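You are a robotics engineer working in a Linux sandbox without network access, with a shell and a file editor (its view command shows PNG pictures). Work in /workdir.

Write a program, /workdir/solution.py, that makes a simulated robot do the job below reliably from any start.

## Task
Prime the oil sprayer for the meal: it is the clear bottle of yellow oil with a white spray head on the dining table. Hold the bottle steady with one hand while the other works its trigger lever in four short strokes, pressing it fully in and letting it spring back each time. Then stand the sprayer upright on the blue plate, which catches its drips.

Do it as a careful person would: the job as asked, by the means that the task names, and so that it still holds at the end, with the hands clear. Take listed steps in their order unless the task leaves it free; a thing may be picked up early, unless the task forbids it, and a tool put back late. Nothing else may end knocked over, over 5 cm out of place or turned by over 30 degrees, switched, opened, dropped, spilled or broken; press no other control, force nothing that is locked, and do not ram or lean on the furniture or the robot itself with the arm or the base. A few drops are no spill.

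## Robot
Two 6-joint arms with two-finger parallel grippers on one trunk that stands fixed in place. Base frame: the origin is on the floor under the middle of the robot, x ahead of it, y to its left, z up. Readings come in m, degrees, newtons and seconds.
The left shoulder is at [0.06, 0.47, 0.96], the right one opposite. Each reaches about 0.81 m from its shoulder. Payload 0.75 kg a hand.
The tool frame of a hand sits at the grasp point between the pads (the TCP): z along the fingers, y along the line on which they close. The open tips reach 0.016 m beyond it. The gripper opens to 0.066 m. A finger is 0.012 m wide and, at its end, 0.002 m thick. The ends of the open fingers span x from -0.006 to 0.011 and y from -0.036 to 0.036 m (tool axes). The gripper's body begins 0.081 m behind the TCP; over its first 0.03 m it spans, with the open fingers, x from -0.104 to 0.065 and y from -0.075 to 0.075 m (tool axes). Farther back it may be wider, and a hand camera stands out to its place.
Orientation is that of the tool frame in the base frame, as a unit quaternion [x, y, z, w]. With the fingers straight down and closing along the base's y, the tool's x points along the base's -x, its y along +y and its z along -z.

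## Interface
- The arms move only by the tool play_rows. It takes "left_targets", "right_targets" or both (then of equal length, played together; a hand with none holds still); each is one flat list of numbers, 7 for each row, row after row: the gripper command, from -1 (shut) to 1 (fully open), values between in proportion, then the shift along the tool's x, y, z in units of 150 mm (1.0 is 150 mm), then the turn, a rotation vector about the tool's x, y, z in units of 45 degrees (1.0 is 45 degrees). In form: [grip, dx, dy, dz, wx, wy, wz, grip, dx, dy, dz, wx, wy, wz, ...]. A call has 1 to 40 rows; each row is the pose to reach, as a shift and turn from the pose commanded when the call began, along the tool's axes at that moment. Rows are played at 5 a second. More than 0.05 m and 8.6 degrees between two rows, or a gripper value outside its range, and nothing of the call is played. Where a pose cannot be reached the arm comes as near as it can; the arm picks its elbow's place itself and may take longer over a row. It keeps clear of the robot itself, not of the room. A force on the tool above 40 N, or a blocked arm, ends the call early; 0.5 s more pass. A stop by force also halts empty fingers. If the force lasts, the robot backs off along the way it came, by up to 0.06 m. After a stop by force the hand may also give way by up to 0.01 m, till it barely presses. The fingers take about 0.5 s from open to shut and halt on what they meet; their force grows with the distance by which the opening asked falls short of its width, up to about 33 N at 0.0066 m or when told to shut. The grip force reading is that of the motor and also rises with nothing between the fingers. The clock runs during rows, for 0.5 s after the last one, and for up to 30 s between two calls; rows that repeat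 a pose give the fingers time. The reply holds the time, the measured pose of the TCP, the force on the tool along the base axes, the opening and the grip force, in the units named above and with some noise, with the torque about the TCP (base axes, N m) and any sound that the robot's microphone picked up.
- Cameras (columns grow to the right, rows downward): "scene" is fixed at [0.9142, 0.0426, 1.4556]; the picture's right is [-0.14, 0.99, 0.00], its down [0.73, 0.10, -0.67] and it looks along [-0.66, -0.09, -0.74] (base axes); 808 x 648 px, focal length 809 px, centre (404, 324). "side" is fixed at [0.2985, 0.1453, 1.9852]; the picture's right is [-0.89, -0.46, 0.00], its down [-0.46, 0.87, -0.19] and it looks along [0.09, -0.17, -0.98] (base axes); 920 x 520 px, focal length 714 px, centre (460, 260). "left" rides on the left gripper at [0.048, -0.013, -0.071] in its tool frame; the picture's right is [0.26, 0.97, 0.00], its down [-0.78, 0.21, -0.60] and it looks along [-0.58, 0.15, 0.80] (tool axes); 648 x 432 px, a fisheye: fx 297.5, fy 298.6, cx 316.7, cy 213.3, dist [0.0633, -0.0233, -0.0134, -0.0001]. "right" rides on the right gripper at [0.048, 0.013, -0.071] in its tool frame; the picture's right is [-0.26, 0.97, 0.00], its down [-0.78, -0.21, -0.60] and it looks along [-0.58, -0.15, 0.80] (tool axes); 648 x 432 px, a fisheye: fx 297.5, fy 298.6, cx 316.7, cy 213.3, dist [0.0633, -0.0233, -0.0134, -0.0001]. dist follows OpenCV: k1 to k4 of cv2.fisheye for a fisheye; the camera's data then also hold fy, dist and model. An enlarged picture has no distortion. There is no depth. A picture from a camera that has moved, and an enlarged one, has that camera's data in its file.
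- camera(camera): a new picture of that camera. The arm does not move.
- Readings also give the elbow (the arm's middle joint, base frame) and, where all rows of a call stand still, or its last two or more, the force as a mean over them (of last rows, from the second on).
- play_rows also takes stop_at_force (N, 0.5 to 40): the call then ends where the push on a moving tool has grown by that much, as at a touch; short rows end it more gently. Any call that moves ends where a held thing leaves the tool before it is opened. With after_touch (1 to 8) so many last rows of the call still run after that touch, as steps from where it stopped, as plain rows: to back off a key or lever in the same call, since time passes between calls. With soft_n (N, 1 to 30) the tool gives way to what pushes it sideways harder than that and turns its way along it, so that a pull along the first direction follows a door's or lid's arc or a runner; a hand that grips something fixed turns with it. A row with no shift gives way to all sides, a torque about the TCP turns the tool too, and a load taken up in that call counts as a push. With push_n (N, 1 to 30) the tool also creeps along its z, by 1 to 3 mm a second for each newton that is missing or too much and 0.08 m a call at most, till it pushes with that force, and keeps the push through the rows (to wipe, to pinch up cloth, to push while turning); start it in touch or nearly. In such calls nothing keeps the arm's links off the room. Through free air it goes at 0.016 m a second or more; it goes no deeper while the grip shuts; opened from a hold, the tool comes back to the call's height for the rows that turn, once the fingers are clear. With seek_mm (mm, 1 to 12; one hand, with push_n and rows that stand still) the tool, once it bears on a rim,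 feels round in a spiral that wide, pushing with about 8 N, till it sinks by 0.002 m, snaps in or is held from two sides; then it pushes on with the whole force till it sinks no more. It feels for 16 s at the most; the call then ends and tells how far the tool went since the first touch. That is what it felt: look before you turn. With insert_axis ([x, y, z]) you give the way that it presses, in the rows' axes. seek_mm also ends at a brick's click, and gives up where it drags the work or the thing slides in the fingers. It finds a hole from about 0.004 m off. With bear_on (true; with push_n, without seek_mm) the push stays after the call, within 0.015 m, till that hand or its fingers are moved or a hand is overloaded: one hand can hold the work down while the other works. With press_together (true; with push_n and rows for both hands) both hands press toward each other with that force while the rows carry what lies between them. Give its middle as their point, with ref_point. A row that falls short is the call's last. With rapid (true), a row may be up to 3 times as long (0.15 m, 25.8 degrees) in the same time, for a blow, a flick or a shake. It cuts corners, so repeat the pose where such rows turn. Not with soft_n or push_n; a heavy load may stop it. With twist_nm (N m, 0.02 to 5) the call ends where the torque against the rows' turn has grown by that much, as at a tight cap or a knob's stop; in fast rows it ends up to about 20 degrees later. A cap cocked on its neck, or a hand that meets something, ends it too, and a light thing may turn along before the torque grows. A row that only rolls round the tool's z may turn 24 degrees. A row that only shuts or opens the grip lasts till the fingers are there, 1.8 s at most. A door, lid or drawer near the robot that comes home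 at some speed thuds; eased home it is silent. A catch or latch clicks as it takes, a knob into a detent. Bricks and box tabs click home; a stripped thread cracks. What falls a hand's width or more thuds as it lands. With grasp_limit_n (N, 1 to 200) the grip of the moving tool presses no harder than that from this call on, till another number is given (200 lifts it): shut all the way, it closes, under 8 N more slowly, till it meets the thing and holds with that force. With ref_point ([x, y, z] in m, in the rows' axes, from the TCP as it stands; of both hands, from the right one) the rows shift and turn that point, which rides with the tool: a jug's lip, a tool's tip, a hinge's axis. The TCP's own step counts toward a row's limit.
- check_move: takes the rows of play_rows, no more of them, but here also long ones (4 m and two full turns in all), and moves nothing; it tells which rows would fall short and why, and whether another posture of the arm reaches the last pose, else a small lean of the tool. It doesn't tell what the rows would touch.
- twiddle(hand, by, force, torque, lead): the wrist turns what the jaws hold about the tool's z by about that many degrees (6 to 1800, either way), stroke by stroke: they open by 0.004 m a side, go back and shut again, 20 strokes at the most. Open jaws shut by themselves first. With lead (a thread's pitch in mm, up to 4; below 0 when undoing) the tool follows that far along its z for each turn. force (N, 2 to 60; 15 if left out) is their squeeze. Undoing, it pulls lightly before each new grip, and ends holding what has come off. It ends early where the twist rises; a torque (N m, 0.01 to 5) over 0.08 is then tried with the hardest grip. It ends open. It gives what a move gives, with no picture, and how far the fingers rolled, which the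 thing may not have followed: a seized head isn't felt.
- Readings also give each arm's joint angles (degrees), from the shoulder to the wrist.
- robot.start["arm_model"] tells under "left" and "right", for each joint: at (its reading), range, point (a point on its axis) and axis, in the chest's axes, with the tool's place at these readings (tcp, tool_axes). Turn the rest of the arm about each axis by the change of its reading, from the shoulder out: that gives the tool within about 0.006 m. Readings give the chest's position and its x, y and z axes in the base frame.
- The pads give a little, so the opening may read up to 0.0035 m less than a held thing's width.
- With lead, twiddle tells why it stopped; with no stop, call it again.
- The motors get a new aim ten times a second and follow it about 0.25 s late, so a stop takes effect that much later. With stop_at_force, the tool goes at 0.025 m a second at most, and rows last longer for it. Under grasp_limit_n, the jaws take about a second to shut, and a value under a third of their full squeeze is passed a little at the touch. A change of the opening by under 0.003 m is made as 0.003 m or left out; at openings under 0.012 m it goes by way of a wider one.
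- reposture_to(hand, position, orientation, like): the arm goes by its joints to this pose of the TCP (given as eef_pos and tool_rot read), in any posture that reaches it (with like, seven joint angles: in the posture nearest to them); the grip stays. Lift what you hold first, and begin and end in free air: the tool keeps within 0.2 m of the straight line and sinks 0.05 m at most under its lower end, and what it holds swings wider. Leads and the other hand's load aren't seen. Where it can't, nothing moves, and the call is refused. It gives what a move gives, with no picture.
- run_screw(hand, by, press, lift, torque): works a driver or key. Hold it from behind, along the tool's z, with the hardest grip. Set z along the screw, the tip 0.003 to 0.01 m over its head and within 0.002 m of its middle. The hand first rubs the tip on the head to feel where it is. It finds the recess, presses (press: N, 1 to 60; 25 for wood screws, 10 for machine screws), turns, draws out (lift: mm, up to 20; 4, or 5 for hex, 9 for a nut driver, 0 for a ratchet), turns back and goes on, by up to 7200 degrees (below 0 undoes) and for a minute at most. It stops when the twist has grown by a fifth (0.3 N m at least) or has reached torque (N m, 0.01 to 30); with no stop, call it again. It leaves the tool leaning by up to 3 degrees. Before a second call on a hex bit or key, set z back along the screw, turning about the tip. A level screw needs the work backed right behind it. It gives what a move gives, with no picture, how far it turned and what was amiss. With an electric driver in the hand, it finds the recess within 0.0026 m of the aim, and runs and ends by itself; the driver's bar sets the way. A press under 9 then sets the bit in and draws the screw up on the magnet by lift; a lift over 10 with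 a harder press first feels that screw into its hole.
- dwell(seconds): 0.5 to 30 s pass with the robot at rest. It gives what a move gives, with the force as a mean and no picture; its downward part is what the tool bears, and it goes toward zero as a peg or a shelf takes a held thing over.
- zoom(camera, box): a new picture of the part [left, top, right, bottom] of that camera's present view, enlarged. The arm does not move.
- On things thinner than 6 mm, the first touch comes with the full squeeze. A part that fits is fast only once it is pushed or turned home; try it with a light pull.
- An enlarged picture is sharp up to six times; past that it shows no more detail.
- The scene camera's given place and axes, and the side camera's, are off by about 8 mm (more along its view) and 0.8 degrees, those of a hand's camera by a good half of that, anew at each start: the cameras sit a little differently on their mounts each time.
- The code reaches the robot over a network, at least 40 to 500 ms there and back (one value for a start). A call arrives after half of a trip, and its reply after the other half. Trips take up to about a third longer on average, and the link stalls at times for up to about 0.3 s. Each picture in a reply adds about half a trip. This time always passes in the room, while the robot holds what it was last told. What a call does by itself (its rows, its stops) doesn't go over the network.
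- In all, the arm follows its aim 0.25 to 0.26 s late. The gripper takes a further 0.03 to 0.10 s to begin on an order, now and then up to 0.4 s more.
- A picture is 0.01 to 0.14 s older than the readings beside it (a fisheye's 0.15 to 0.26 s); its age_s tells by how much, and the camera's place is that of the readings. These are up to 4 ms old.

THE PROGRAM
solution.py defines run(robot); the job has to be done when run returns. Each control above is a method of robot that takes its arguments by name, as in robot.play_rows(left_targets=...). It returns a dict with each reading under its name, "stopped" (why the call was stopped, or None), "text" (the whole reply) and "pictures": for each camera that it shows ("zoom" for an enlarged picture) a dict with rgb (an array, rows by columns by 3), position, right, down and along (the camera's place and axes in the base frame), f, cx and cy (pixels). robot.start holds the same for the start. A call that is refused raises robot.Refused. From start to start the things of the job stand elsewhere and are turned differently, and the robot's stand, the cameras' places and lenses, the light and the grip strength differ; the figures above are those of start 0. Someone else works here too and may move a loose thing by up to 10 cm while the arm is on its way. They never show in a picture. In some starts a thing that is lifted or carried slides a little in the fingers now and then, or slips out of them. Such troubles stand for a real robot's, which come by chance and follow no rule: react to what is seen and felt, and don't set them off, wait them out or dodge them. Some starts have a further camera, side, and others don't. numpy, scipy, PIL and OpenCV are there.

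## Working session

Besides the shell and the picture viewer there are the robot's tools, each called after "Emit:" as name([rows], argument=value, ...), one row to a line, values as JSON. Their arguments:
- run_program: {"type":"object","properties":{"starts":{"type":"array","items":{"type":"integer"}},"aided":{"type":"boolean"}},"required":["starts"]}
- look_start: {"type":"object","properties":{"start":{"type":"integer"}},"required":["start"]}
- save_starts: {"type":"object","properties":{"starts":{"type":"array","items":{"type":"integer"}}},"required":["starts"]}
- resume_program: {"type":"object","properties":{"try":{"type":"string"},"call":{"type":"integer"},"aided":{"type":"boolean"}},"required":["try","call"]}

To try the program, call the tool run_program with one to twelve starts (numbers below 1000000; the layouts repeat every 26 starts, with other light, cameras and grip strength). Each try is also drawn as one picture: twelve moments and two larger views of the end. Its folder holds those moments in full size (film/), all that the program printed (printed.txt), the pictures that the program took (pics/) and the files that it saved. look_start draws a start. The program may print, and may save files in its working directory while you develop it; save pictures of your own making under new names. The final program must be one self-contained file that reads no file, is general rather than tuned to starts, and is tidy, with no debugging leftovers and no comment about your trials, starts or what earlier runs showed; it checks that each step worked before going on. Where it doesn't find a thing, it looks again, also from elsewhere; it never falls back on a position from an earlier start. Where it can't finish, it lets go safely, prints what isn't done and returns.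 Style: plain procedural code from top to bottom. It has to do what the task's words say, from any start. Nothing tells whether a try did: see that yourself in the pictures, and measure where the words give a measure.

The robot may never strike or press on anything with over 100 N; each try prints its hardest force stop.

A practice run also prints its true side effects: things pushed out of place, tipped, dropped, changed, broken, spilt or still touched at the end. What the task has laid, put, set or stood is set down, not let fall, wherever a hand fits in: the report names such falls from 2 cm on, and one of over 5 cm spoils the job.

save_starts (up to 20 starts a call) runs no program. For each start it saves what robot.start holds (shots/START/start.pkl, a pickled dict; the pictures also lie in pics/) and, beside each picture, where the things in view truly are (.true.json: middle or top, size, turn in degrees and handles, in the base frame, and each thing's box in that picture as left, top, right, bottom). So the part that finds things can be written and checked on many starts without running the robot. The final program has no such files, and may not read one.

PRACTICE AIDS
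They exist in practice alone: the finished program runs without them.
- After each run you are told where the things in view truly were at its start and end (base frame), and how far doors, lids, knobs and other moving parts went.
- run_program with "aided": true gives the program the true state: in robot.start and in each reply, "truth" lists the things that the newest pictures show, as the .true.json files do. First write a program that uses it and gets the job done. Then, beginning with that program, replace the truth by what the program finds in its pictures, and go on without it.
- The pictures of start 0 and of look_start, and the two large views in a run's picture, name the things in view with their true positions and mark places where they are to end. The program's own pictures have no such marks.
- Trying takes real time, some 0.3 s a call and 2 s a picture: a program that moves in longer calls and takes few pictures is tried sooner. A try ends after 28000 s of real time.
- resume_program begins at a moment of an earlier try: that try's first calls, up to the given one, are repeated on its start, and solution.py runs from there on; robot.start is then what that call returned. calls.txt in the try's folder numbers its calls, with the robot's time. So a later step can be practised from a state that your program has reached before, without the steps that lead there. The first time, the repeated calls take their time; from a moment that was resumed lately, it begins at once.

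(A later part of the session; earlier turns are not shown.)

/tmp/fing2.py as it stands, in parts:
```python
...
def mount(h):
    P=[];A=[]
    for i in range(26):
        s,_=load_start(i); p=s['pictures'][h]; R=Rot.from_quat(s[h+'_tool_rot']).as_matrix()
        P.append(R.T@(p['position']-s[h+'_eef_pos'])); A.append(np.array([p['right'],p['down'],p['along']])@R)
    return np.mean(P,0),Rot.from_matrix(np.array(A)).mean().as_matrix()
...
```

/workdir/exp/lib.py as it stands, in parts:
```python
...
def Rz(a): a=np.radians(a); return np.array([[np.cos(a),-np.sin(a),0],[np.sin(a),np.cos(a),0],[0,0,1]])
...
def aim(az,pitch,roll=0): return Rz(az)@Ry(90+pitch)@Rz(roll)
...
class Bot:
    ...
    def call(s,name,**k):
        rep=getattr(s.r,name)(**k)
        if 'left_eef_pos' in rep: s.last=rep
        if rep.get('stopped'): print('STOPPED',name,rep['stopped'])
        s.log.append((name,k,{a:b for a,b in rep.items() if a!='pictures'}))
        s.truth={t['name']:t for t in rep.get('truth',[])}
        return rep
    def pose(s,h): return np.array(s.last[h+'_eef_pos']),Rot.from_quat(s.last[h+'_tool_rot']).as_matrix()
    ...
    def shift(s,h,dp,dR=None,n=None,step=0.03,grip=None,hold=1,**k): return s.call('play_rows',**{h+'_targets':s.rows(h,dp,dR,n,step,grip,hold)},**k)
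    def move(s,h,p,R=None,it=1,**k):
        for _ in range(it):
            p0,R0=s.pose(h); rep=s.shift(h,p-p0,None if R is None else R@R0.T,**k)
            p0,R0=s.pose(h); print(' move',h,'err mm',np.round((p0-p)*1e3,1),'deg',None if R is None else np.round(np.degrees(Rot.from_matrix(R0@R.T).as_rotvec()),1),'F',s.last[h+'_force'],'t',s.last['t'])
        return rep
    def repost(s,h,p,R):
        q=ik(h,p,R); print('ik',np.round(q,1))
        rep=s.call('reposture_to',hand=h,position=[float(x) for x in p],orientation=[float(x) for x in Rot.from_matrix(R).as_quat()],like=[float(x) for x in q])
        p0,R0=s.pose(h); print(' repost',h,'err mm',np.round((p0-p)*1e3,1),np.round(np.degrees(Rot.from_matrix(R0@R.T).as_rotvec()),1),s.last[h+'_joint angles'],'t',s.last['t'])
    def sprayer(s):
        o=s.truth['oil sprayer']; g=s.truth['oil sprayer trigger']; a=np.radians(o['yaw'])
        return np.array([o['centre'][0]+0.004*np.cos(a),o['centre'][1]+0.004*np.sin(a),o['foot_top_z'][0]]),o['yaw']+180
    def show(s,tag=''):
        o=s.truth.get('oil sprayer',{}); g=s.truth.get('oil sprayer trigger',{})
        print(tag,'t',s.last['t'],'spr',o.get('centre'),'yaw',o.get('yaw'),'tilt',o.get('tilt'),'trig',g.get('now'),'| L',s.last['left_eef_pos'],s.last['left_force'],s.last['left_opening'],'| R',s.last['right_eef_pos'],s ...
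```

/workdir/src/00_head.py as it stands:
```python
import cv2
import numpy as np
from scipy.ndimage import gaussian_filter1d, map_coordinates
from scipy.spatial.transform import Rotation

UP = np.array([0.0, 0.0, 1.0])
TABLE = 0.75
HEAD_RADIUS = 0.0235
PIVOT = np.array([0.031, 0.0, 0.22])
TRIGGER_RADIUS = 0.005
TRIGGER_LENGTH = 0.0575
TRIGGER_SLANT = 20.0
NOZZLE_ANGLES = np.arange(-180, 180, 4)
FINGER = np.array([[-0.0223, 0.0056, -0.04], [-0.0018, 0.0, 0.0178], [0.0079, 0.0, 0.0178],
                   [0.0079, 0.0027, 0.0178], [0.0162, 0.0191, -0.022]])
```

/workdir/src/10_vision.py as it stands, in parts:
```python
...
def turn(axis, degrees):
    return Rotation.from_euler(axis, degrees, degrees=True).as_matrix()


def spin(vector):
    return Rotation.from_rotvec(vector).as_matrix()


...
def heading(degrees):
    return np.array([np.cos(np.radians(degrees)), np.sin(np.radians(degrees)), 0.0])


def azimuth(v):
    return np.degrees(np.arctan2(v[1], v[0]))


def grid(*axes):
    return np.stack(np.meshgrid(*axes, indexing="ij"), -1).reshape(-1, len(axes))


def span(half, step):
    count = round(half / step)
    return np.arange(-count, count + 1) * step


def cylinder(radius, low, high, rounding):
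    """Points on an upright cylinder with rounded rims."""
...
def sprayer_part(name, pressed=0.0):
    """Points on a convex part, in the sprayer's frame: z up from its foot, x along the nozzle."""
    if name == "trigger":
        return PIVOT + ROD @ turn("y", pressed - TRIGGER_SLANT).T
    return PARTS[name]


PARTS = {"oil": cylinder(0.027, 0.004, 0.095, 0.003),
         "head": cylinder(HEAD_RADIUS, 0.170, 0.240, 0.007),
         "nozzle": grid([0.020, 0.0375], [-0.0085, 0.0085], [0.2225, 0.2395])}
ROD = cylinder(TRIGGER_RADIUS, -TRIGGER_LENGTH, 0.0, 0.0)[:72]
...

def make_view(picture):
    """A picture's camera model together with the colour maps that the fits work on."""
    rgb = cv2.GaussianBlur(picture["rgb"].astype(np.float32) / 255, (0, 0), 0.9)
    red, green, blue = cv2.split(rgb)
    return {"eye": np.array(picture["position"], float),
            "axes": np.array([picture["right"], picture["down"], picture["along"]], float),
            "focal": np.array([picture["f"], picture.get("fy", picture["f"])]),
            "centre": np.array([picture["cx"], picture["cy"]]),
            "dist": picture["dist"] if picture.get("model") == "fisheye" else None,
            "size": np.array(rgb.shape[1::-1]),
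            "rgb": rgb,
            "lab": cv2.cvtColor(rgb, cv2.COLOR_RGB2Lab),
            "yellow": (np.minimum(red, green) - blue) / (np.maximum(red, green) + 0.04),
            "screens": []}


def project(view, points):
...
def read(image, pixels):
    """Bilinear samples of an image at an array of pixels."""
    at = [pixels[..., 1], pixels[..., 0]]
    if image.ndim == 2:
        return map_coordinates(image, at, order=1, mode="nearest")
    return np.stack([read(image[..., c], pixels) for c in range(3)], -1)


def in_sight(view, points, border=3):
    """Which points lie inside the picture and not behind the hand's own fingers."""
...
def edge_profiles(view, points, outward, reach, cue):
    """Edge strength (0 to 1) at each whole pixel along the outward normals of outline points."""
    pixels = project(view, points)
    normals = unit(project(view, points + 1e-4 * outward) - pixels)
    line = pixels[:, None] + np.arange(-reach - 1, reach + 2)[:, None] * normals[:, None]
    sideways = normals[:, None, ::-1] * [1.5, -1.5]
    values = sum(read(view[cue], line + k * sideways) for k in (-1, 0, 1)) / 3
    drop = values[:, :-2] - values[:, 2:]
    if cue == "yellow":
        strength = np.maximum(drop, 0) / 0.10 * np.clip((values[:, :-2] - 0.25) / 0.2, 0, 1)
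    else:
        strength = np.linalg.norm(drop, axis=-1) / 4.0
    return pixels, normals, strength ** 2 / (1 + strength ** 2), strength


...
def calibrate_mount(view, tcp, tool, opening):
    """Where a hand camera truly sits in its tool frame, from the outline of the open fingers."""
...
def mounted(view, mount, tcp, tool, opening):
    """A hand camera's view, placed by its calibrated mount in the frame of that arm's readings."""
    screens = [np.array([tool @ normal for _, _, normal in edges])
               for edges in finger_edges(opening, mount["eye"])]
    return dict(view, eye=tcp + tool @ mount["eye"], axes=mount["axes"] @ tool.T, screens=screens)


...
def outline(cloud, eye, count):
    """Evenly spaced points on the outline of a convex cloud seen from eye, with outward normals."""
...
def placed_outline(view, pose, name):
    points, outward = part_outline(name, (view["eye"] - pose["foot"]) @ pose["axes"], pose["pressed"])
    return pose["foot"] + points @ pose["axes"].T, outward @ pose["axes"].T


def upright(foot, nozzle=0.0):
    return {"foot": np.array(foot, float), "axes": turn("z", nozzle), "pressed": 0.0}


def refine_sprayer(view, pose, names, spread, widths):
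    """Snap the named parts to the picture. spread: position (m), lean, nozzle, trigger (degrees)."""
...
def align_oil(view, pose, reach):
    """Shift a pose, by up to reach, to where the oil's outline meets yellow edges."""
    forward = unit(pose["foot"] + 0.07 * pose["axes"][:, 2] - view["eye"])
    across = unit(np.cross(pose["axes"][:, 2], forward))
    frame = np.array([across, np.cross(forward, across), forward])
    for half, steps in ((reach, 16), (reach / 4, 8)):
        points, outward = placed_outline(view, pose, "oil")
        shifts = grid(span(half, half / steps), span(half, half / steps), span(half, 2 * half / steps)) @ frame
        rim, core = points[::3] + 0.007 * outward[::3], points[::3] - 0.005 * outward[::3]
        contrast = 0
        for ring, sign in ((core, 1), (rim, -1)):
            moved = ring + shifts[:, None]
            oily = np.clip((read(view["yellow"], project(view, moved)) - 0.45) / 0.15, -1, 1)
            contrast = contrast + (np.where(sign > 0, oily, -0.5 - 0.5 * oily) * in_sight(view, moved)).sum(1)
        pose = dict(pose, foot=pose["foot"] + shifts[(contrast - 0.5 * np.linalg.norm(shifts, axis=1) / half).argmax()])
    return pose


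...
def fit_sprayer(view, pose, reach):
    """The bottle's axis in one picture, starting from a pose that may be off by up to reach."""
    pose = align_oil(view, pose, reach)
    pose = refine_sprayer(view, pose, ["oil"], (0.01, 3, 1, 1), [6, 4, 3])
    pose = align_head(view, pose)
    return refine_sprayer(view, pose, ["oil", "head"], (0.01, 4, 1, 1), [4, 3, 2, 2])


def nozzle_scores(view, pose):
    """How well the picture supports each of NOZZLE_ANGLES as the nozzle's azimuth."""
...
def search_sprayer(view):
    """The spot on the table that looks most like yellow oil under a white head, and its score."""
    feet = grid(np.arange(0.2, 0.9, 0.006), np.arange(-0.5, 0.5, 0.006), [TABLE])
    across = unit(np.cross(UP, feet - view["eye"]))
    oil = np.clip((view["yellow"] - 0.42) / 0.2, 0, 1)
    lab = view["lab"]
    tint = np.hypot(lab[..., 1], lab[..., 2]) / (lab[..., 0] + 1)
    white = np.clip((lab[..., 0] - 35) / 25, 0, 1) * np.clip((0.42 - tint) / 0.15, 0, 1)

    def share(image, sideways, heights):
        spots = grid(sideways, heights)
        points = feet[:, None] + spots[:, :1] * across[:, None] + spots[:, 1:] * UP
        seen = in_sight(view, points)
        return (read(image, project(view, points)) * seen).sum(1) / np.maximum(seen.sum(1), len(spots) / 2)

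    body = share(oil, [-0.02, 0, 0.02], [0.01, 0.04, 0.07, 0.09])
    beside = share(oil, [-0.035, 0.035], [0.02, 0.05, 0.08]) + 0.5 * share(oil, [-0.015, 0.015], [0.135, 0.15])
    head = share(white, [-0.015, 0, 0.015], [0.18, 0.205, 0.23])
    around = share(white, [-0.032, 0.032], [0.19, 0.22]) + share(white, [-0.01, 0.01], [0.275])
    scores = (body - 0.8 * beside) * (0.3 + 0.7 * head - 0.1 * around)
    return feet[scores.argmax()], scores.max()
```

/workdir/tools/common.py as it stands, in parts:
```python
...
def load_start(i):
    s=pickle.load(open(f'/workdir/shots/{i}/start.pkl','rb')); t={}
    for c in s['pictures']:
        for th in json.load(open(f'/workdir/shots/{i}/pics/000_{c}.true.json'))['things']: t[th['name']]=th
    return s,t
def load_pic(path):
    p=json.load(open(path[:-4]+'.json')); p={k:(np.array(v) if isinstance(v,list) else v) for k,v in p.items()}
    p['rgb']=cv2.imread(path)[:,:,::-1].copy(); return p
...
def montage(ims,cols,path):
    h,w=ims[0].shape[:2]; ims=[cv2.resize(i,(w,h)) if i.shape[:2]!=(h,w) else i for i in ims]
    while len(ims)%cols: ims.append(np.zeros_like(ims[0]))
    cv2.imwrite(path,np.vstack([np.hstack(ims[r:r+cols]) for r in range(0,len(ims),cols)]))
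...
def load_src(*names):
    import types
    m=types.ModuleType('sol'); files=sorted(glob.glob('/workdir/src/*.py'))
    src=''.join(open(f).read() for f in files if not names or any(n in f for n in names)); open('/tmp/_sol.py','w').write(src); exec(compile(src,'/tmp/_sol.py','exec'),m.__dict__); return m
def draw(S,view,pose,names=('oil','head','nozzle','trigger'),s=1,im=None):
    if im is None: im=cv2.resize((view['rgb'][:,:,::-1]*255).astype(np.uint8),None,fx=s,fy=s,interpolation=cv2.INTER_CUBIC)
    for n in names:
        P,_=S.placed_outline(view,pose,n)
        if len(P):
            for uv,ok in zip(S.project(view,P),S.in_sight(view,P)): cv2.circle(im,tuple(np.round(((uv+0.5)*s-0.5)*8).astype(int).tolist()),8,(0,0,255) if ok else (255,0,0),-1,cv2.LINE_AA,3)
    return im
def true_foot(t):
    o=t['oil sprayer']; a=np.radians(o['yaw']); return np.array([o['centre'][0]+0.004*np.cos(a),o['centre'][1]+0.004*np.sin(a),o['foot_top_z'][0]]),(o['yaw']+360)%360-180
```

View /tmp/a.png

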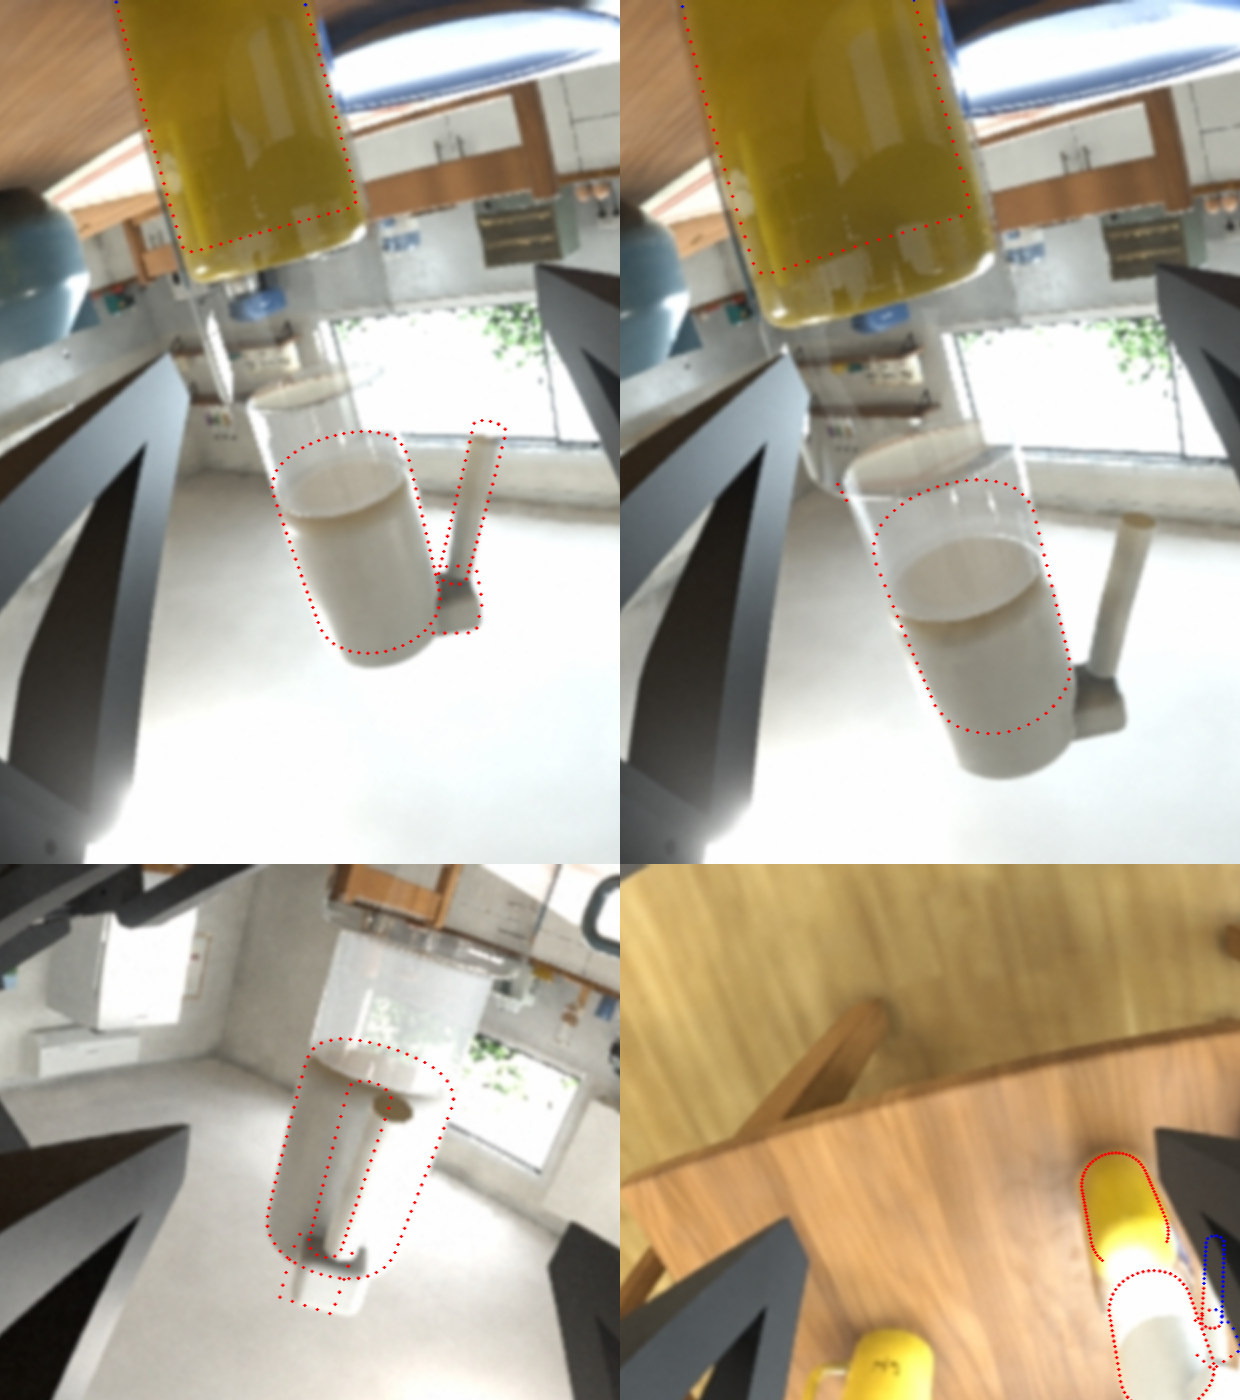

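```bash
cd /workdir; python3 - <<'EOF'
s=open('src/10_vision.py').read()
s=s.replace('''def make_view(picture):
    """A picture's camera model together with the colour maps that the fits work on."""
    rgb = cv2.GaussianBlur(picture["rgb"].astype(np.float32) / 255, (0, 0), 0.9)
    red, green, blue = cv2.split(rgb)
''','''def colour_gains(rgb):
    """Gains that take out a camera's colour cast, judged by the greys among wood and floor."""
    pixels = rgb[::4, ::4].reshape(-1, 3).astype(float)
    pixels = pixels[(pixels.min(1) > 20) & (pixels.max(1) < 245)]
    warmth = pixels[:, 0] / pixels[:, 2]
    low, high = np.percentile(warmth, [12, 24])
    greys = pixels[(warmth >= low) & (warmth <= high)]
    return np.clip(np.median(greys[:, 1:2] / greys, axis=0) * [0.97, 1, 1.05], 0.7, 1.4)


def make_view(picture, gains):
    """A picture's camera model together with the colour maps that the fits work on."""
    rgb = cv2.GaussianBlur((picture["rgb"] * gains / 255).astype(np.float32), (0, 0), 0.9)
    red, green, blue = cv2.split(rgb)
    rgb = np.minimum(rgb, 1)
''')
s=s.replace('''(np.minimum(red, green) - blue) / (np.maximum(red, green) + 0.04),''','''(np.minimum(red, green) - blue - 0.7 * np.abs(0.9 * red - green)) / (red + 0.04),''')
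open('src/10_vision.py','w').write(s)
EOF
cat > /tmp/t3.py <<'EOF'
import sys,time; sys.path.insert(0,'/workdir/tools')
from common import *
S=load_src('00_','10_'); ims=[]
for i in range(26):
    s,t=load_start(i); print(i,[np.round(S.colour_gains(s['pictures'][c]['rgb']),2)[[0,2]].tolist() for c in ('scene','side','left','right')])
for p in [load_start(i)[0]['pictures']['scene'] for i in (10,4,21,5)]+[load_pic(f'/workdir/runs/004_start0/pics/{f}.png') for f in('006_right','012_right')]:
    g=S.colour_gains(p['rgb']); print(g); v=S.make_view(p,g)
    ims+=[cv2.resize((v['rgb'][:,:,::-1]*255).astype(np.uint8),(360,270)),cv2.resize(cv2.applyColorMap(np.clip(v['yellow']*255,0,255).astype(np.uint8),cv2.COLORMAP_JET),(360,270))]
montage(ims,4,'/tmp/a.png')
EOF
python3 /tmp/t3.py
```

```text
0 [[1.01, 1.05], [0.99, 1.03], [0.96, 1.09], [0.99, 1.08]]
1 [[1.1, 0.94], [1.02, 0.98], [0.99, 1.05], [1.0, 1.01]]
2 [[1.07, 0.98], [1.08, 0.98], [1.04, 1.0], [1.07, 1.02]]
3 [[1.06, 1.0], [1.06, 0.99], [0.97, 1.05], [1.0, 1.05]]
4 [[1.09, 0.98], [1.08, 0.96], [1.02, 0.97], [1.0, 1.09]]
5 [[1.02, 1.01], [1.01, 1.06], [1.01, 1.05], [1.03, 1.07]]
6 [[1.01, 0.98], [1.02, 1.01], [0.99, 1.03], [0.97, 1.07]]
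7 [[0.96, 1.07], [1.0, 1.03], [1.02, 1.03], [0.97, 1.1]]
8 [[1.01, 1.01], [0.99, 1.03], [1.0, 1.03], [0.97, 1.05]]
9 [[1.0, 1.08], [1.02, 0.99], [1.01, 1.02], [0.97, 1.08]]
10 [[0.77, 1.18], [0.97, 1.05], [0.97, 1.05], [0.97, 1.09]]
11 [[1.0, 1.03], [1.01, 1.03], [0.95, 1.09], [0.94, 1.06]]
12 [[1.0, 1.02], [0.98, 1.01], [1.02, 1.0], [0.95, 1.08]]
13 [[1.03, 1.0], [0.97, 1.05], [0.97, 1.03], [0.92, 1.11]]
14 [[1.05, 0.97], [1.01, 1.01], [1.01, 1.03], [0.97, 1.05]]
15 [[1.02, 1.02], [1.0, 1.0], [0.97, 1.07], [0.96, 1.09]]
16 [[1.08, 0.97], [1.02, 1.01], [0.99, 1.1], [1.01, 1.04]]
17 [[1.05, 1.0], [0.99, 1.03], [1.02, 1.07], [0.97, 1.11]]
18 [[1.0, 1.05], [1.01, 1.03], [1.06, 1.0], [0.97, 1.1]]
19 [[1.0, 0.99], [1.01, 0.99], [0.97, 1.07], [0.99, 1.03]]
20 [[1.02, 1.01], [1.03, 1.01], [1.02, 1.03], [1.01, 1.06]]
21 [[0.95, 1.03], [0.97, 1.07], [0.94, 1.07], [0.94, 1.08]]
22 [[0.98, 1.08], [1.04, 1.02], [1.02, 1.03], [0.93, 1.16]]
23 [[0.99, 1.01], [0.99, 1.01], [0.97, 1.08], [0.95, 1.06]]
24 [[1.04, 1.01], [1.11, 0.94], [0.95, 1.05], [0.93, 1.1]]
25 [[1.09, 0.98], [1.07, 1.01], [1.02, 1.03], [0.99, 1.11]]
[0.77296875 1.         1.175     ]
[1.09485149 1.         0.97921348]
[0.95460317 1.         1.03055556]
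[1.01770492 1.         1.008     ]
[0.99874074 1.         1.06082474]
[0.99939394 1.         1.06074176]
```

View /tmp/a.png

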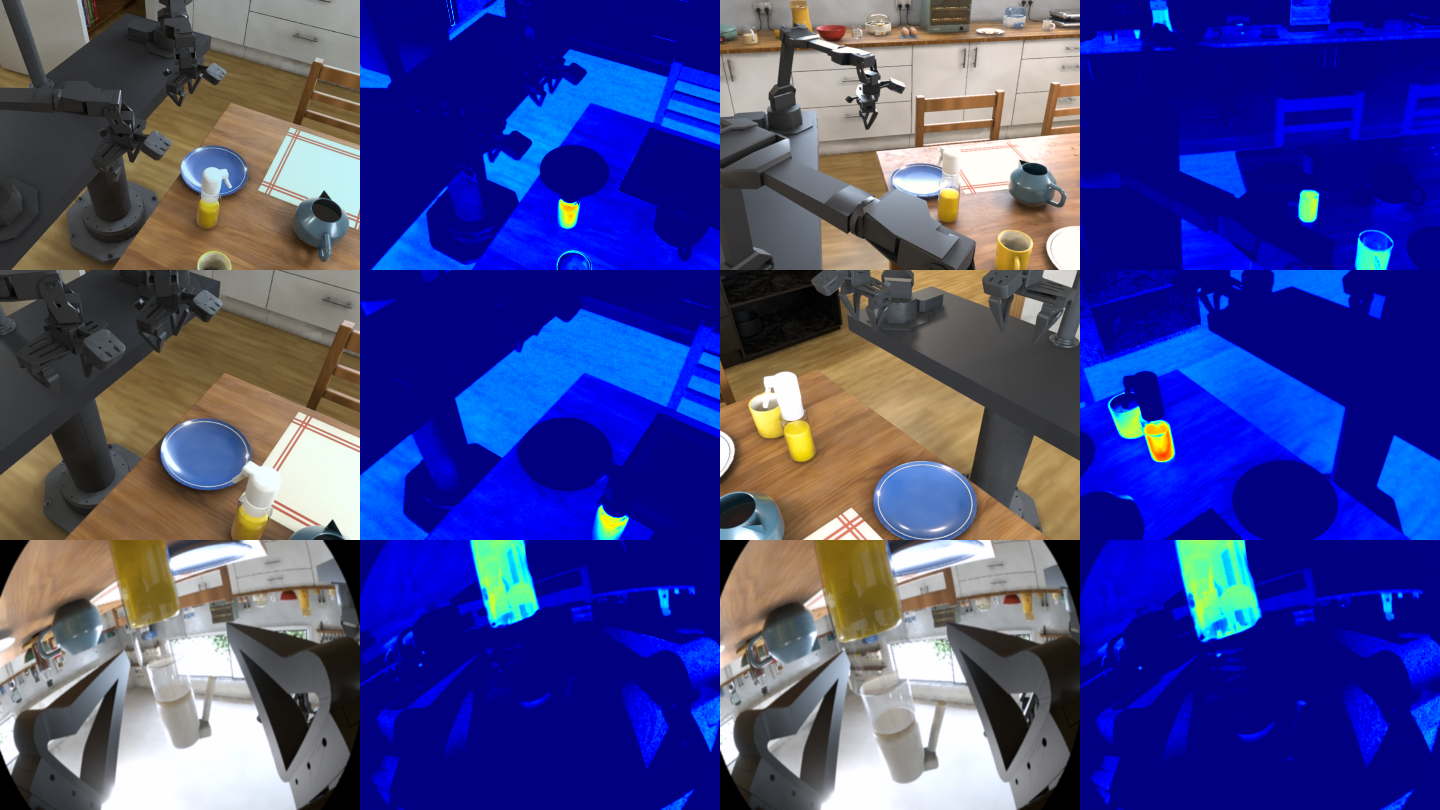

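```bash
cd /workdir; python3 - <<'EOF'
s=open('src/10_vision.py').read()
s=s.replace('''    rgb = np.minimum(rgb, 1)
''','''    yellow = (np.minimum(red, green) - blue - 0.7 * np.abs(0.9 * red - green)) / (red + 0.04)
    rgb = np.minimum(rgb, 1)
''')
s=s.replace('''"yellow": (np.minimum(red, green) - blue - 0.7 * np.abs(0.9 * red - green)) / (red + 0.04),''','''"yellow": np.clip((yellow - 0.03) / 0.35, 0, 1),
            "deep yellow": np.clip((yellow - 0.28) / 0.15, 0, 1),''')
s=s.replace('''np.maximum(drop, 0) / 0.10 * np.clip((values[:, :-2] - 0.25) / 0.2, 0, 1)''','''np.maximum(drop, 0) / 0.15 * np.clip(2 - 2 * values[:, 2:], 0, 1)''')
s=s.replace('''np.clip((read(view["yellow"], project(view, moved)) - 0.45) / 0.15, -1, 1)''','''2 * read(view["yellow"], project(view, moved)) - 1''')
s=s.replace('''oil = np.clip((view["yellow"] - 0.42) / 0.2, 0, 1)''','''oil = view["deep yellow"]''')
open('src/10_vision.py','w').write(s)
EOF
cat > /tmp/t4.py <<'EOF'
import sys,time; sys.path.insert(0,'/workdir/tools')
from common import *
from scipy.optimize import least_squares
S=load_src('00_','10_')
data=[]
for run,st,fs in (('003_start15',15,['001_zoom','002_zoom','004_zoom']),('004_start0',0,['006_right','012_right','008_zoom'])):
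    F,az=true_foot(load_start(st)[1])
    for f in fs:
        pic=load_pic(f'/workdir/runs/{run}/pics/{f}.png'); v=S.make_view(pic,np.array([1,1,1.04])); p=S.upright(F,az)
        if st==15:
            w={'001_zoom':(396,118),'002_zoom':(416,158),'004_zoom':(457,216)}[f]; top=F+[0,0,.24]; d=(top-v['eye'])@v['axes'][2]; e=(np.array(w)-S.project(v,top))*d/v['focal']; p['foot']=F+e@v['axes'][:2]
            p=S.refine_sprayer(v,p,['oil','head'] if f=='001_zoom' else ['head'],(0.005,1,1,1),[8,6,4,3])
        else: p=S.fit_sprayer(v,p,0.04)
        p=S.refine_sprayer(v,p,['head','nozzle','trigger']+(['oil'] if f not in('002_zoom','004_zoom') else []),(0.003,1,5,.01),[8,6,4,3]); data.append([f,v,p]); print(f,np.round((p['foot']-F)*1e3,1),np.round(np.degrees(p['axes'][:2,2]),1),p['quality'])
names='oil_r oil_lo oil_hi oil_c head_r head_lo head_hi head_c nx ny nlo nhi tr tl slant px'.split()
m0=np.array([27,4,95,3,23.5,170,240,7,37.5,8.5,222.5,239.5,5,57.5,20,31.]); m=m0.copy()
def setm(m):
    k=m/1e3; S.PARTS.update(oil=S.cylinder(*k[:4]),head=S.cylinder(*k[4:8]),nozzle=S.grid([0.02,k[8]],[-k[9],k[9]],[k[10],k[11]])); S.ROD=S.cylinder(k[12],-k[13],0,0)[:72]; S.TRIGGER_SLANT=m[14]; S.PIVOT=np.array([k[15],0,.22])
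def posed(p,d): return dict(p,foot=p['foot']+d[:3]/1e3,axes=p['axes']@S.spin(np.radians(d[3:6])))
D=np.zeros((len(data),6))
for it in range(6):
    setm(m); T=[]
    for (f,v,p),d in zip(data,D):
        q=posed(p,d); t={}
        for n in ['head','nozzle','trigger']+(['oil'] if f not in('002_zoom','004_zoom') else []):
            P,N=S.placed_outline(v,q,n); ok=S.in_sight(v,P); P,N=P[ok],N[ok]; loc=(P-q['foot'])@q['axes']
            if n=='nozzle': ok=loc[:,0]>0.025
            elif n=='trigger': ok=loc[:,2]<0.215
            else: ok=np.ones(len(P),bool)
            P,N=P[ok],N[ok]; L=10; px,nn,e,raw=S.edge_profiles(v,P,N,L,'yellow' if n=='oil' else 'lab'); sg=(6 if it<3 else 3)
            k=(np.sqrt(raw)*np.exp(-.5*(np.arange(-L,L+1)/sg)**2)).argmax(1); t[n]=(px+(k-L)[:,None]*nn,nn,e[np.arange(len(k)),k])
        T.append(t)
    def res(x):
        setm(x[:16]); r=[(x[:16]-m0)/np.array([3,3,3,3,3,5,.01,3,.5,3,3,2,3,3,3,1])]
        for j,(f,v,p) in enumerate(data):
            d=x[16+6*j:22+6*j]; q=posed(p,d); r.append(d/[5,5,5,1,1,3])
            for n,(g,nn,w) in T[j].items():
                uv=S.project(v,q['foot']+S.sprayer_part(n)@q['axes'].T)
                if v['dist'] is not None:
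                    P,_=S.outline(q['foot']+S.sprayer_part(n)@q['axes'].T,v['eye'],400); uv=S.project(v,P); dd=g[:,None]-uv[None]; i=np.linalg.norm(dd,axis=2).argmin(1); e=(dd[np.arange(len(g)),i]*nn).sum(1)
                else:
                    h=cv2.convexHull(uv.astype(np.float32)); e=np.array([cv2.pointPolygonTest(h,(float(a),float(b)),True) for a,b in g])
                r.append(w*e/np.sqrt(1+np.abs(e))*0.7)
        return np.concatenate(r)
    x=np.r_[m,D.ravel()]
    for _ in range(3):
        r=res(x); J=np.stack([(res(x+0.05*e)-r)/0.05 for e in np.eye(len(x))],1); x=x-np.linalg.solve(J.T@J+0.1*np.eye(len(x)),J.T@r)
    m=x[:16]; D=x[16:].reshape(-1,6)
print(dict(zip(names,np.round(m,1).tolist())),np.round(D,1)); setm(m)
ims=[]
for (f,v,p),d in zip(data,D):
    q=posed(p,d)
    if f in('002_zoom','012_right','006_right'):
        im=draw(S,v,q,s=1 if f=='002_zoom' else 2); ims.append(im[:648,150:650] if f=='002_zoom' else im[150:798,380:880])
montage(ims,3,'/tmp/a.png')
EOF
time python3 /tmp/t4.py
```

```text
001_zoom [ 5.9 15.9  3.3] [0.5 0.4] {'head': 0.6435613036155701, 'nozzle': 0.9020804166793823, 'trigger': 0.6782693862915039, 'oil': 0.4647739827632904}
002_zoom [-1.5  7.3 -1.5] [1.3 1.1] {'head': 0.5204084515571594, 'nozzle': 0.6258153319358826, 'trigger': 0.6533635258674622}
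004_zoom [-0.9 -8.2  4.3] [0.8 0.2] {'head': 0.6626710891723633, 'nozzle': 0.26359859108924866, 'trigger': 0.6124470233917236}
006_right [ 18.1 -16.9   2.7] [0.8 0.1] {'head': 0.4954769015312195, 'nozzle': 0.8190869688987732, 'trigger': 0.5472266674041748, 'oil': 0.7650982737541199}
012_right [ 16.5 -14.    3. ] [ 0.7 -0.5] {'head': 0.4030701816082001, 'nozzle': 0.7392419576644897, 'trigger': 0.6301088929176331, 'oil': 0.7235565781593323}
008_zoom [ 17.3 -17.3   3.1] [0.9 0. ] {'head': 0.5582056641578674, 'nozzle': 0.7456940412521362, 'trigger': 0.4834800660610199, 'oil': 0.6880486011505127}
{'oil_r': 27.9, 'oil_lo': 5.6, 'oil_hi': 94.7, 'oil_c': 2.1, 'head_r': 23.6, 'head_lo': 174.6, 'head_hi': 240.0, 'head_c': 4.5, 'nx': 36.6, 'ny': 10.9, 'nlo': 225.0, 'nhi': 239.0, 'tr': 4.9, 'tl': 54.1, 'slant': 19.7, 'px': 31.6} [[-0.7 -0.8 -0.9 -0.6  0.  -2.2]
 [ 7.4 16.7  4.8  2.   1.2 -2. ]
 [ 1.1  3.9  9.7  1.6  1.1 -0.7]
 [ 4.9  4.   0.8 -0.8  0.6 -0.5]
 [ 4.2  3.   0.8 -0.7  0.5  0.5]
 [ 5.1  4.2  0.9 -1.   0.5 -1. ]]
real	0m14.456s
user	0m14.328s
sys	0m0.280s
```

View /tmp/a.png

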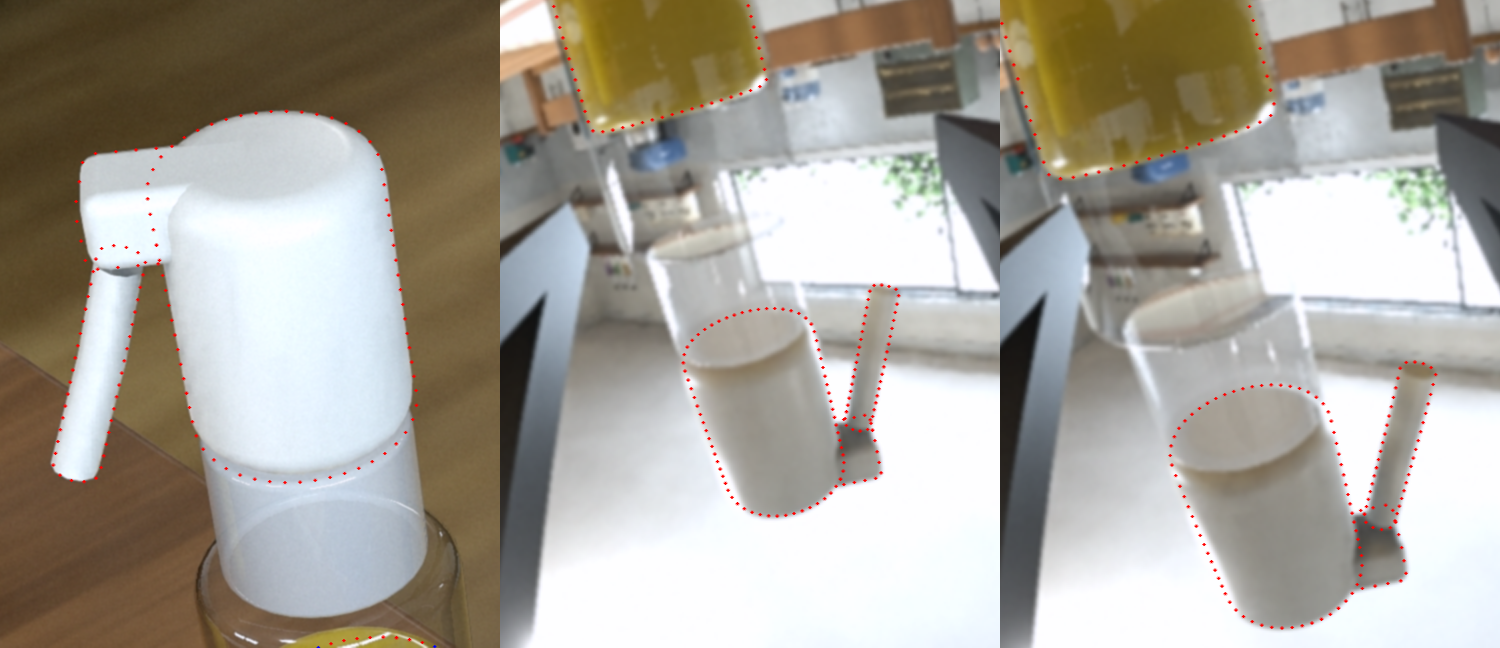

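```bash
cd /workdir; python3 - <<'EOF'
s=open('src/10_vision.py').read()
s=s.replace("cylinder(0.027, 0.004, 0.095, 0.003)","cylinder(0.0277, 0.005, 0.095, 0.002)").replace("cylinder(HEAD_RADIUS, 0.170, 0.240, 0.007)","cylinder(HEAD_RADIUS, 0.176, 0.240, 0.005)").replace("grid([0.020, 0.0375], [-0.0085, 0.0085], [0.2225, 0.2395])","grid([0.020, 0.0366], [-0.0105, 0.0105], [0.225, 0.239])")
open('src/10_vision.py','w').write(s)
s=open('src/00_head.py').read()
s=s.replace("HEAD_RADIUS = 0.0235","HEAD_RADIUS = 0.0233").replace("[0.031, 0.0, 0.22]","[0.0313, 0.0, 0.22]").replace("0.0575","0.054")
open('src/00_head.py','w').write(s)
EOF
cat > exp/lib2.py <<'EOF'
def setup(robot):
    b=Bot(robot); b.call('dwell',seconds=0.5); b.mount={}; b.gains={}
    for h in('left','right'):
        pic=b.call('camera',camera=h)['pictures'][h] if not pic_ok(robot,h) else robot.start['pictures'][h]
        b.gains[h]=colour_gains(pic['rgb']); b.mount[h]=calibrate_mount(make_view(pic,b.gains[h]),*b.pose(h),b.last[h+'_opening']); print(h,b.mount[h]['eye'],b.mount[h]['quality'])
    return b
def pic_ok(robot,h): return False
def look(b,h):
    pic=b.call('camera',camera=h)['pictures'][h]; return mounted(make_view(pic,b.gains[h]),b.mount[h],*b.pose(h),b.last[h+'_opening'])
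def rel(b,h,p,z=0.115):
    t,R=b.pose(h); return np.round((p['foot']+z*p['axes'][:,2]-t)@R*1e3,1),np.round(np.degrees(p['axes'][:,2]@R),1)
def servo_grasp(b,h,az,pitch=15,H=0.115,deep=0.0):
    P,taz=b.sprayer(); R=aim(az,pitch); hd=heading(az); G=P+H*UP
    b.repost(h,G-0.12*hd+[0,0,0.15],R); b.move(h,G-0.12*hd,R)
    p=upright(P,taz)
    for so,reach in((0.07,0.04),(0.04,0.012),(0.04,0.008),(-deep,0.008)):
        v=look(b,h); p=fit_sprayer(v,p,reach); print('fit',rel(b,h,p,H),np.round(p['foot'],4),np.round(np.degrees(p['axes'][:2,2]),1),p['quality'])
        L=spin(np.cross(UP,p['axes'][:,2])); b.move(h,p['foot']+L@(H*UP-so*hd),L@R if so>0.02 else None,it=2 if so>0.02 else 1,step=0.01)
    v=look(b,h); p=fit_sprayer(v,p,0.008); print('fit',rel(b,h,p,H),p['quality']); b.show('in')
    b.shift(h,[0,0,0],grip=-1,hold=4); b.show('closed')
    v=look(b,h); p=fit_sprayer(v,p,0.008); print('fit',rel(b,h,p,H),p['quality'])
    return p
def inhand(b,h,p):
    v=look(b,h); p=fit_sprayer(v,p,0.008); ns=nozzle_scores(v,p); a=NOZZLE_ANGLES[ns.argmax()]; p['axes']=p['axes']@turn('z',a-azimuth(p['axes'][:,0]))
    p=refine_sprayer(v,p,['oil','head','nozzle','trigger'],(0.003,1,5,.01),[4,3,2]); print('inhand',rel(b,h,p),a,ns.max(),azimuth(p['axes'][:,0]),p['quality']); return p
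EOF
cat > exp/e2.py <<'EOF'
def run(robot):
    b=setup(robot); P,taz=b.sprayer()
    p=servo_grasp(b,'right',taz-90); p=inhand(b,'right',p)
    t,R=b.pose('right'); b.move('right',t+[0,0,0.04],step=0.01); b.show('lifted')
    b.move('right',np.array([0.49,-0.03,t[2]+0.04]),Rz(165-taz)@R,step=0.015,it=2); b.show('carried'); b.call('camera',camera='right')
    P,taz=b.sprayer(); n=heading(taz); RL=aim(taz+90+22,10); T=P+0.178*UP
    b.repost('left',T+0.1*n-0.09*heading(taz+90)+[0,0,0.05],RL)
    b.move('left',T+0.085*n-0.09*heading(taz+90),RL,it=2); v=look(b,'left'); b.call('camera',camera='scene')
    q=upright(P,taz); best=None
    for s in grid(span(0.02,0.01),span(0.02,0.01),span(0.01,0.01)):
        r=refine_sprayer(v,upright(P+s,taz),['head','nozzle','trigger'],(0.01,2,5,.01),[8,5,3,2]); sc=sum(r['quality'].values())+r['quality'].get('head',0)
        if best is None or sc>best[0]: best=(sc,r)
    q=best[1]; print('presser fit',q['foot']-P,azimuth(q['axes'][:,0]),q['quality'])
    n=q['axes'][:,0]; T=q['foot']+0.176*q['axes'][:,2]
    b.shift('left',[0,0,0],grip=-1,hold=3)
    b.move('left',T+0.080*n,it=2,step=0.01); b.call('camera',camera='left'); b.call('camera',camera='right'); b.call('camera',camera='scene'); b.show('ready')
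    for k in range(16):
        b.shift('left',-0.005*n); b.show(f'push {5*k+5}')
        if k%4==3: b.call('camera',camera='right')
    for k in range(8):
        b.shift('left',0.01*n); b.show(f'back {10*k+10}')
EOF
cat src/00_head.py src/10_vision.py exp/lib.py exp/lib2.py exp/e2.py > solution.py
```

```text
(no output)
```

Emit:
run_program(starts=[0], aided=true)

```text
start 0: the program ran to its end; ended at 67 s after 63 calls; force stops 0; side effects: oil sprayer is still touched; picture: runs/005_start0/film.png
truly, at the start (base frame, m): oil sprayer middle [0.487, -0.123, 0.87], turned -35.0 degrees; oil sprayer trigger middle [0.456, -0.101, 0.943], turned to -0.0 degrees (shut 0.0, open 20.0); side plate middle [0.51, 0.07, 0.761], turned 90.0 degrees
truly, at the end (base frame, m): oil sprayer middle [0.473, -0.019, 0.899], turned -16.0 degrees; oil sprayer trigger middle [0.436, -0.015, 0.972], turned to -0.0 degrees (shut 0.0, open 20.0); side plate middle [0.51, 0.07, 0.761], turned 90.0 degrees; tea jug middle [0.829, -0.105, 0.807], turned -70.0 degrees; napkin middle [0.79, 0.14, 0.75], its own corners [[0.95, -0.02, 0.75], [0.95, 0.3, 0.75], [0.63, 0.3, 0.75], [0.63, -0.02, 0.75]], 100% lying open; mug middle [0.624, -0.367, 0.798], turned -110.0 degrees
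truly, parts that move: oil sprayer trigger turns from 0 (shut) to 20 (open) degrees: -0 at the start, -0 to 15 on the way, -0 at the end
7, -0.03, 0.904] yaw -18.0 tilt 4 trig 6.6 | L [0.438, -0.0164, 0.9613] [-24.8, 15.9, 3.5] 0.0 | R [0.505, -0.0418, 0.9121] [3.0, -7.9, -1.5] 0.0581 32.6
push 60 t 54.7 spr [0.489, -0.031, 0.903] yaw -19.0 tilt 4 trig 8.6 | L [0.4418, -0.0188, 0.9606] [-25.1, 16.6, 4.5] 0.0 | R [0.5071, -0.0436, 0.9121] [3.9, -7.7, -0.5] 0.0581 32.7
push 65 t 55.9 spr [0.49, -0.033, 0.903] yaw -19.0 tilt 5 trig 10.0 | L [0.4446, -0.0207, 0.9606] [-26.9, 17.4, 2.6] 0.0 | R [0.5086, -0.045, 0.9121] [5.3, -8.4, -0.4] 0.0581 32.7
push 70 t 56.9 spr [0.492, -0.034, 0.903] yaw -19.0 tilt 6 trig 11.7 | L [0.4478, -0.0233, 0.9602] [-28.1, 17.8, 5.0] 0.0 | R [0.5101, -0.046, 0.9123] [5.8, -9.3, -1.7] 0.0581 32.5
push 75 t 57.9 spr [0.494, -0.036, 0.903] yaw -20.0 tilt 6 trig 13.5 | L [0.4513, -0.0258, 0.9598] [-30.1, 17.0, 3.2] 0.0 | R [0.5121, -0.0477, 0.9119] [7.3, -9.7, -0.9] 0.0581 32.4
push 80 t 59.0 spr [0.495, -0.037, 0.903] yaw -20.0 tilt 7 trig 15.0 | L [0.4541, -0.0276, 0.9592] [-30.6, 17.4, 3.8] 0.0 | R [0.5135, -0.0489, 0.912] [7.7, -8.8, -1.1] 0.0581 33.3
back 10 t 60.1 spr [0.495, -0.037, 0.9] yaw -20.0 tilt 6 trig 13.0 | L [0.4517, -0.0271, 0.9565] [2.8, -9.1, 2.2] 0.0 | R [0.5129, -0.0492, 0.9087] [8.8, -7.7, -4.7] 0.0581 32.7
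back 20 t 61.2 spr [0.49, -0.033, 0.899] yaw -19.0 tilt 6 trig 9.4 | L [0.4433, -0.0224, 0.9562] [4.9, -9.3, 0.3] 0.0 | R [0.5085, -0.0448, 0.908] [6.8, -4.7, -3.7] 0.0581 32.9
back 30 t 62.2 spr [0.486, -0.03, 0.899] yaw -18.0 tilt 6 trig 6.3 | L [0.4361, -0.0182, 0.9564] [7.0, -10.7, -0.8] 0.0 | R [0.5043, -0.0412, 0.9074] [5.9, -2.2, -3.7] 0.0581 32.8
back 40 t 63.2 spr [0.482, -0.026, 0.898] yaw -17.0 tilt 5 trig 3.3 | L [0.4288, -0.014, 0.9566] [7.7, -11.7, -1.2] 0.0 | R [0.5001, -0.0371, 0.9068] [3.7, -0.6, -3.5] 0.0581 32.6
back 50 t 64.2 spr [0.478, -0.023, 0.898] yaw -17.0 tilt 5 trig -0.0 | L [0.4231, -0.0088, 0.9522] [9.9, -11.4, -3.7] 0.0 | R [0.4972, -0.0346, 0.9067] [1.8, 0.5, -2.5] 0.0581 33.0
back 60 t 65.2 spr [0.473, -0.019, 0.899] yaw -16.0 tilt 6 trig -0.0 | L [0.4183, -0.0027, 0.9436] [14.2, -11.4, -8.6] 0.0 | R [0.4918, -0.0294, 0.9077] [0.2, 0.0, -2.3] 0.0581 32.7
back 70 t 66.2 spr [0.473, -0.019, 0.899] yaw -16.0 tilt 6 trig -0.0 | L [0.4106, 0.0014, 0.9434] [15.2, -10.3, -8.2] 0.0 | R [0.4917, -0.0293, 0.9077] [0.0, 0.3, -2.8] 0.0581 32.5
back 80 t 67.2 spr [0.473, -0.019, 0.899] yaw -16.0 tilt 6 trig -0.0 | L [0.4025, 0.0043, 0.9426] [14.4, -11.1, -7.3] 0.0 | R [0.4916, -0.0293, 0.9077] [-1.2, 0.8, -2.3] 0.0581 32.9
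```

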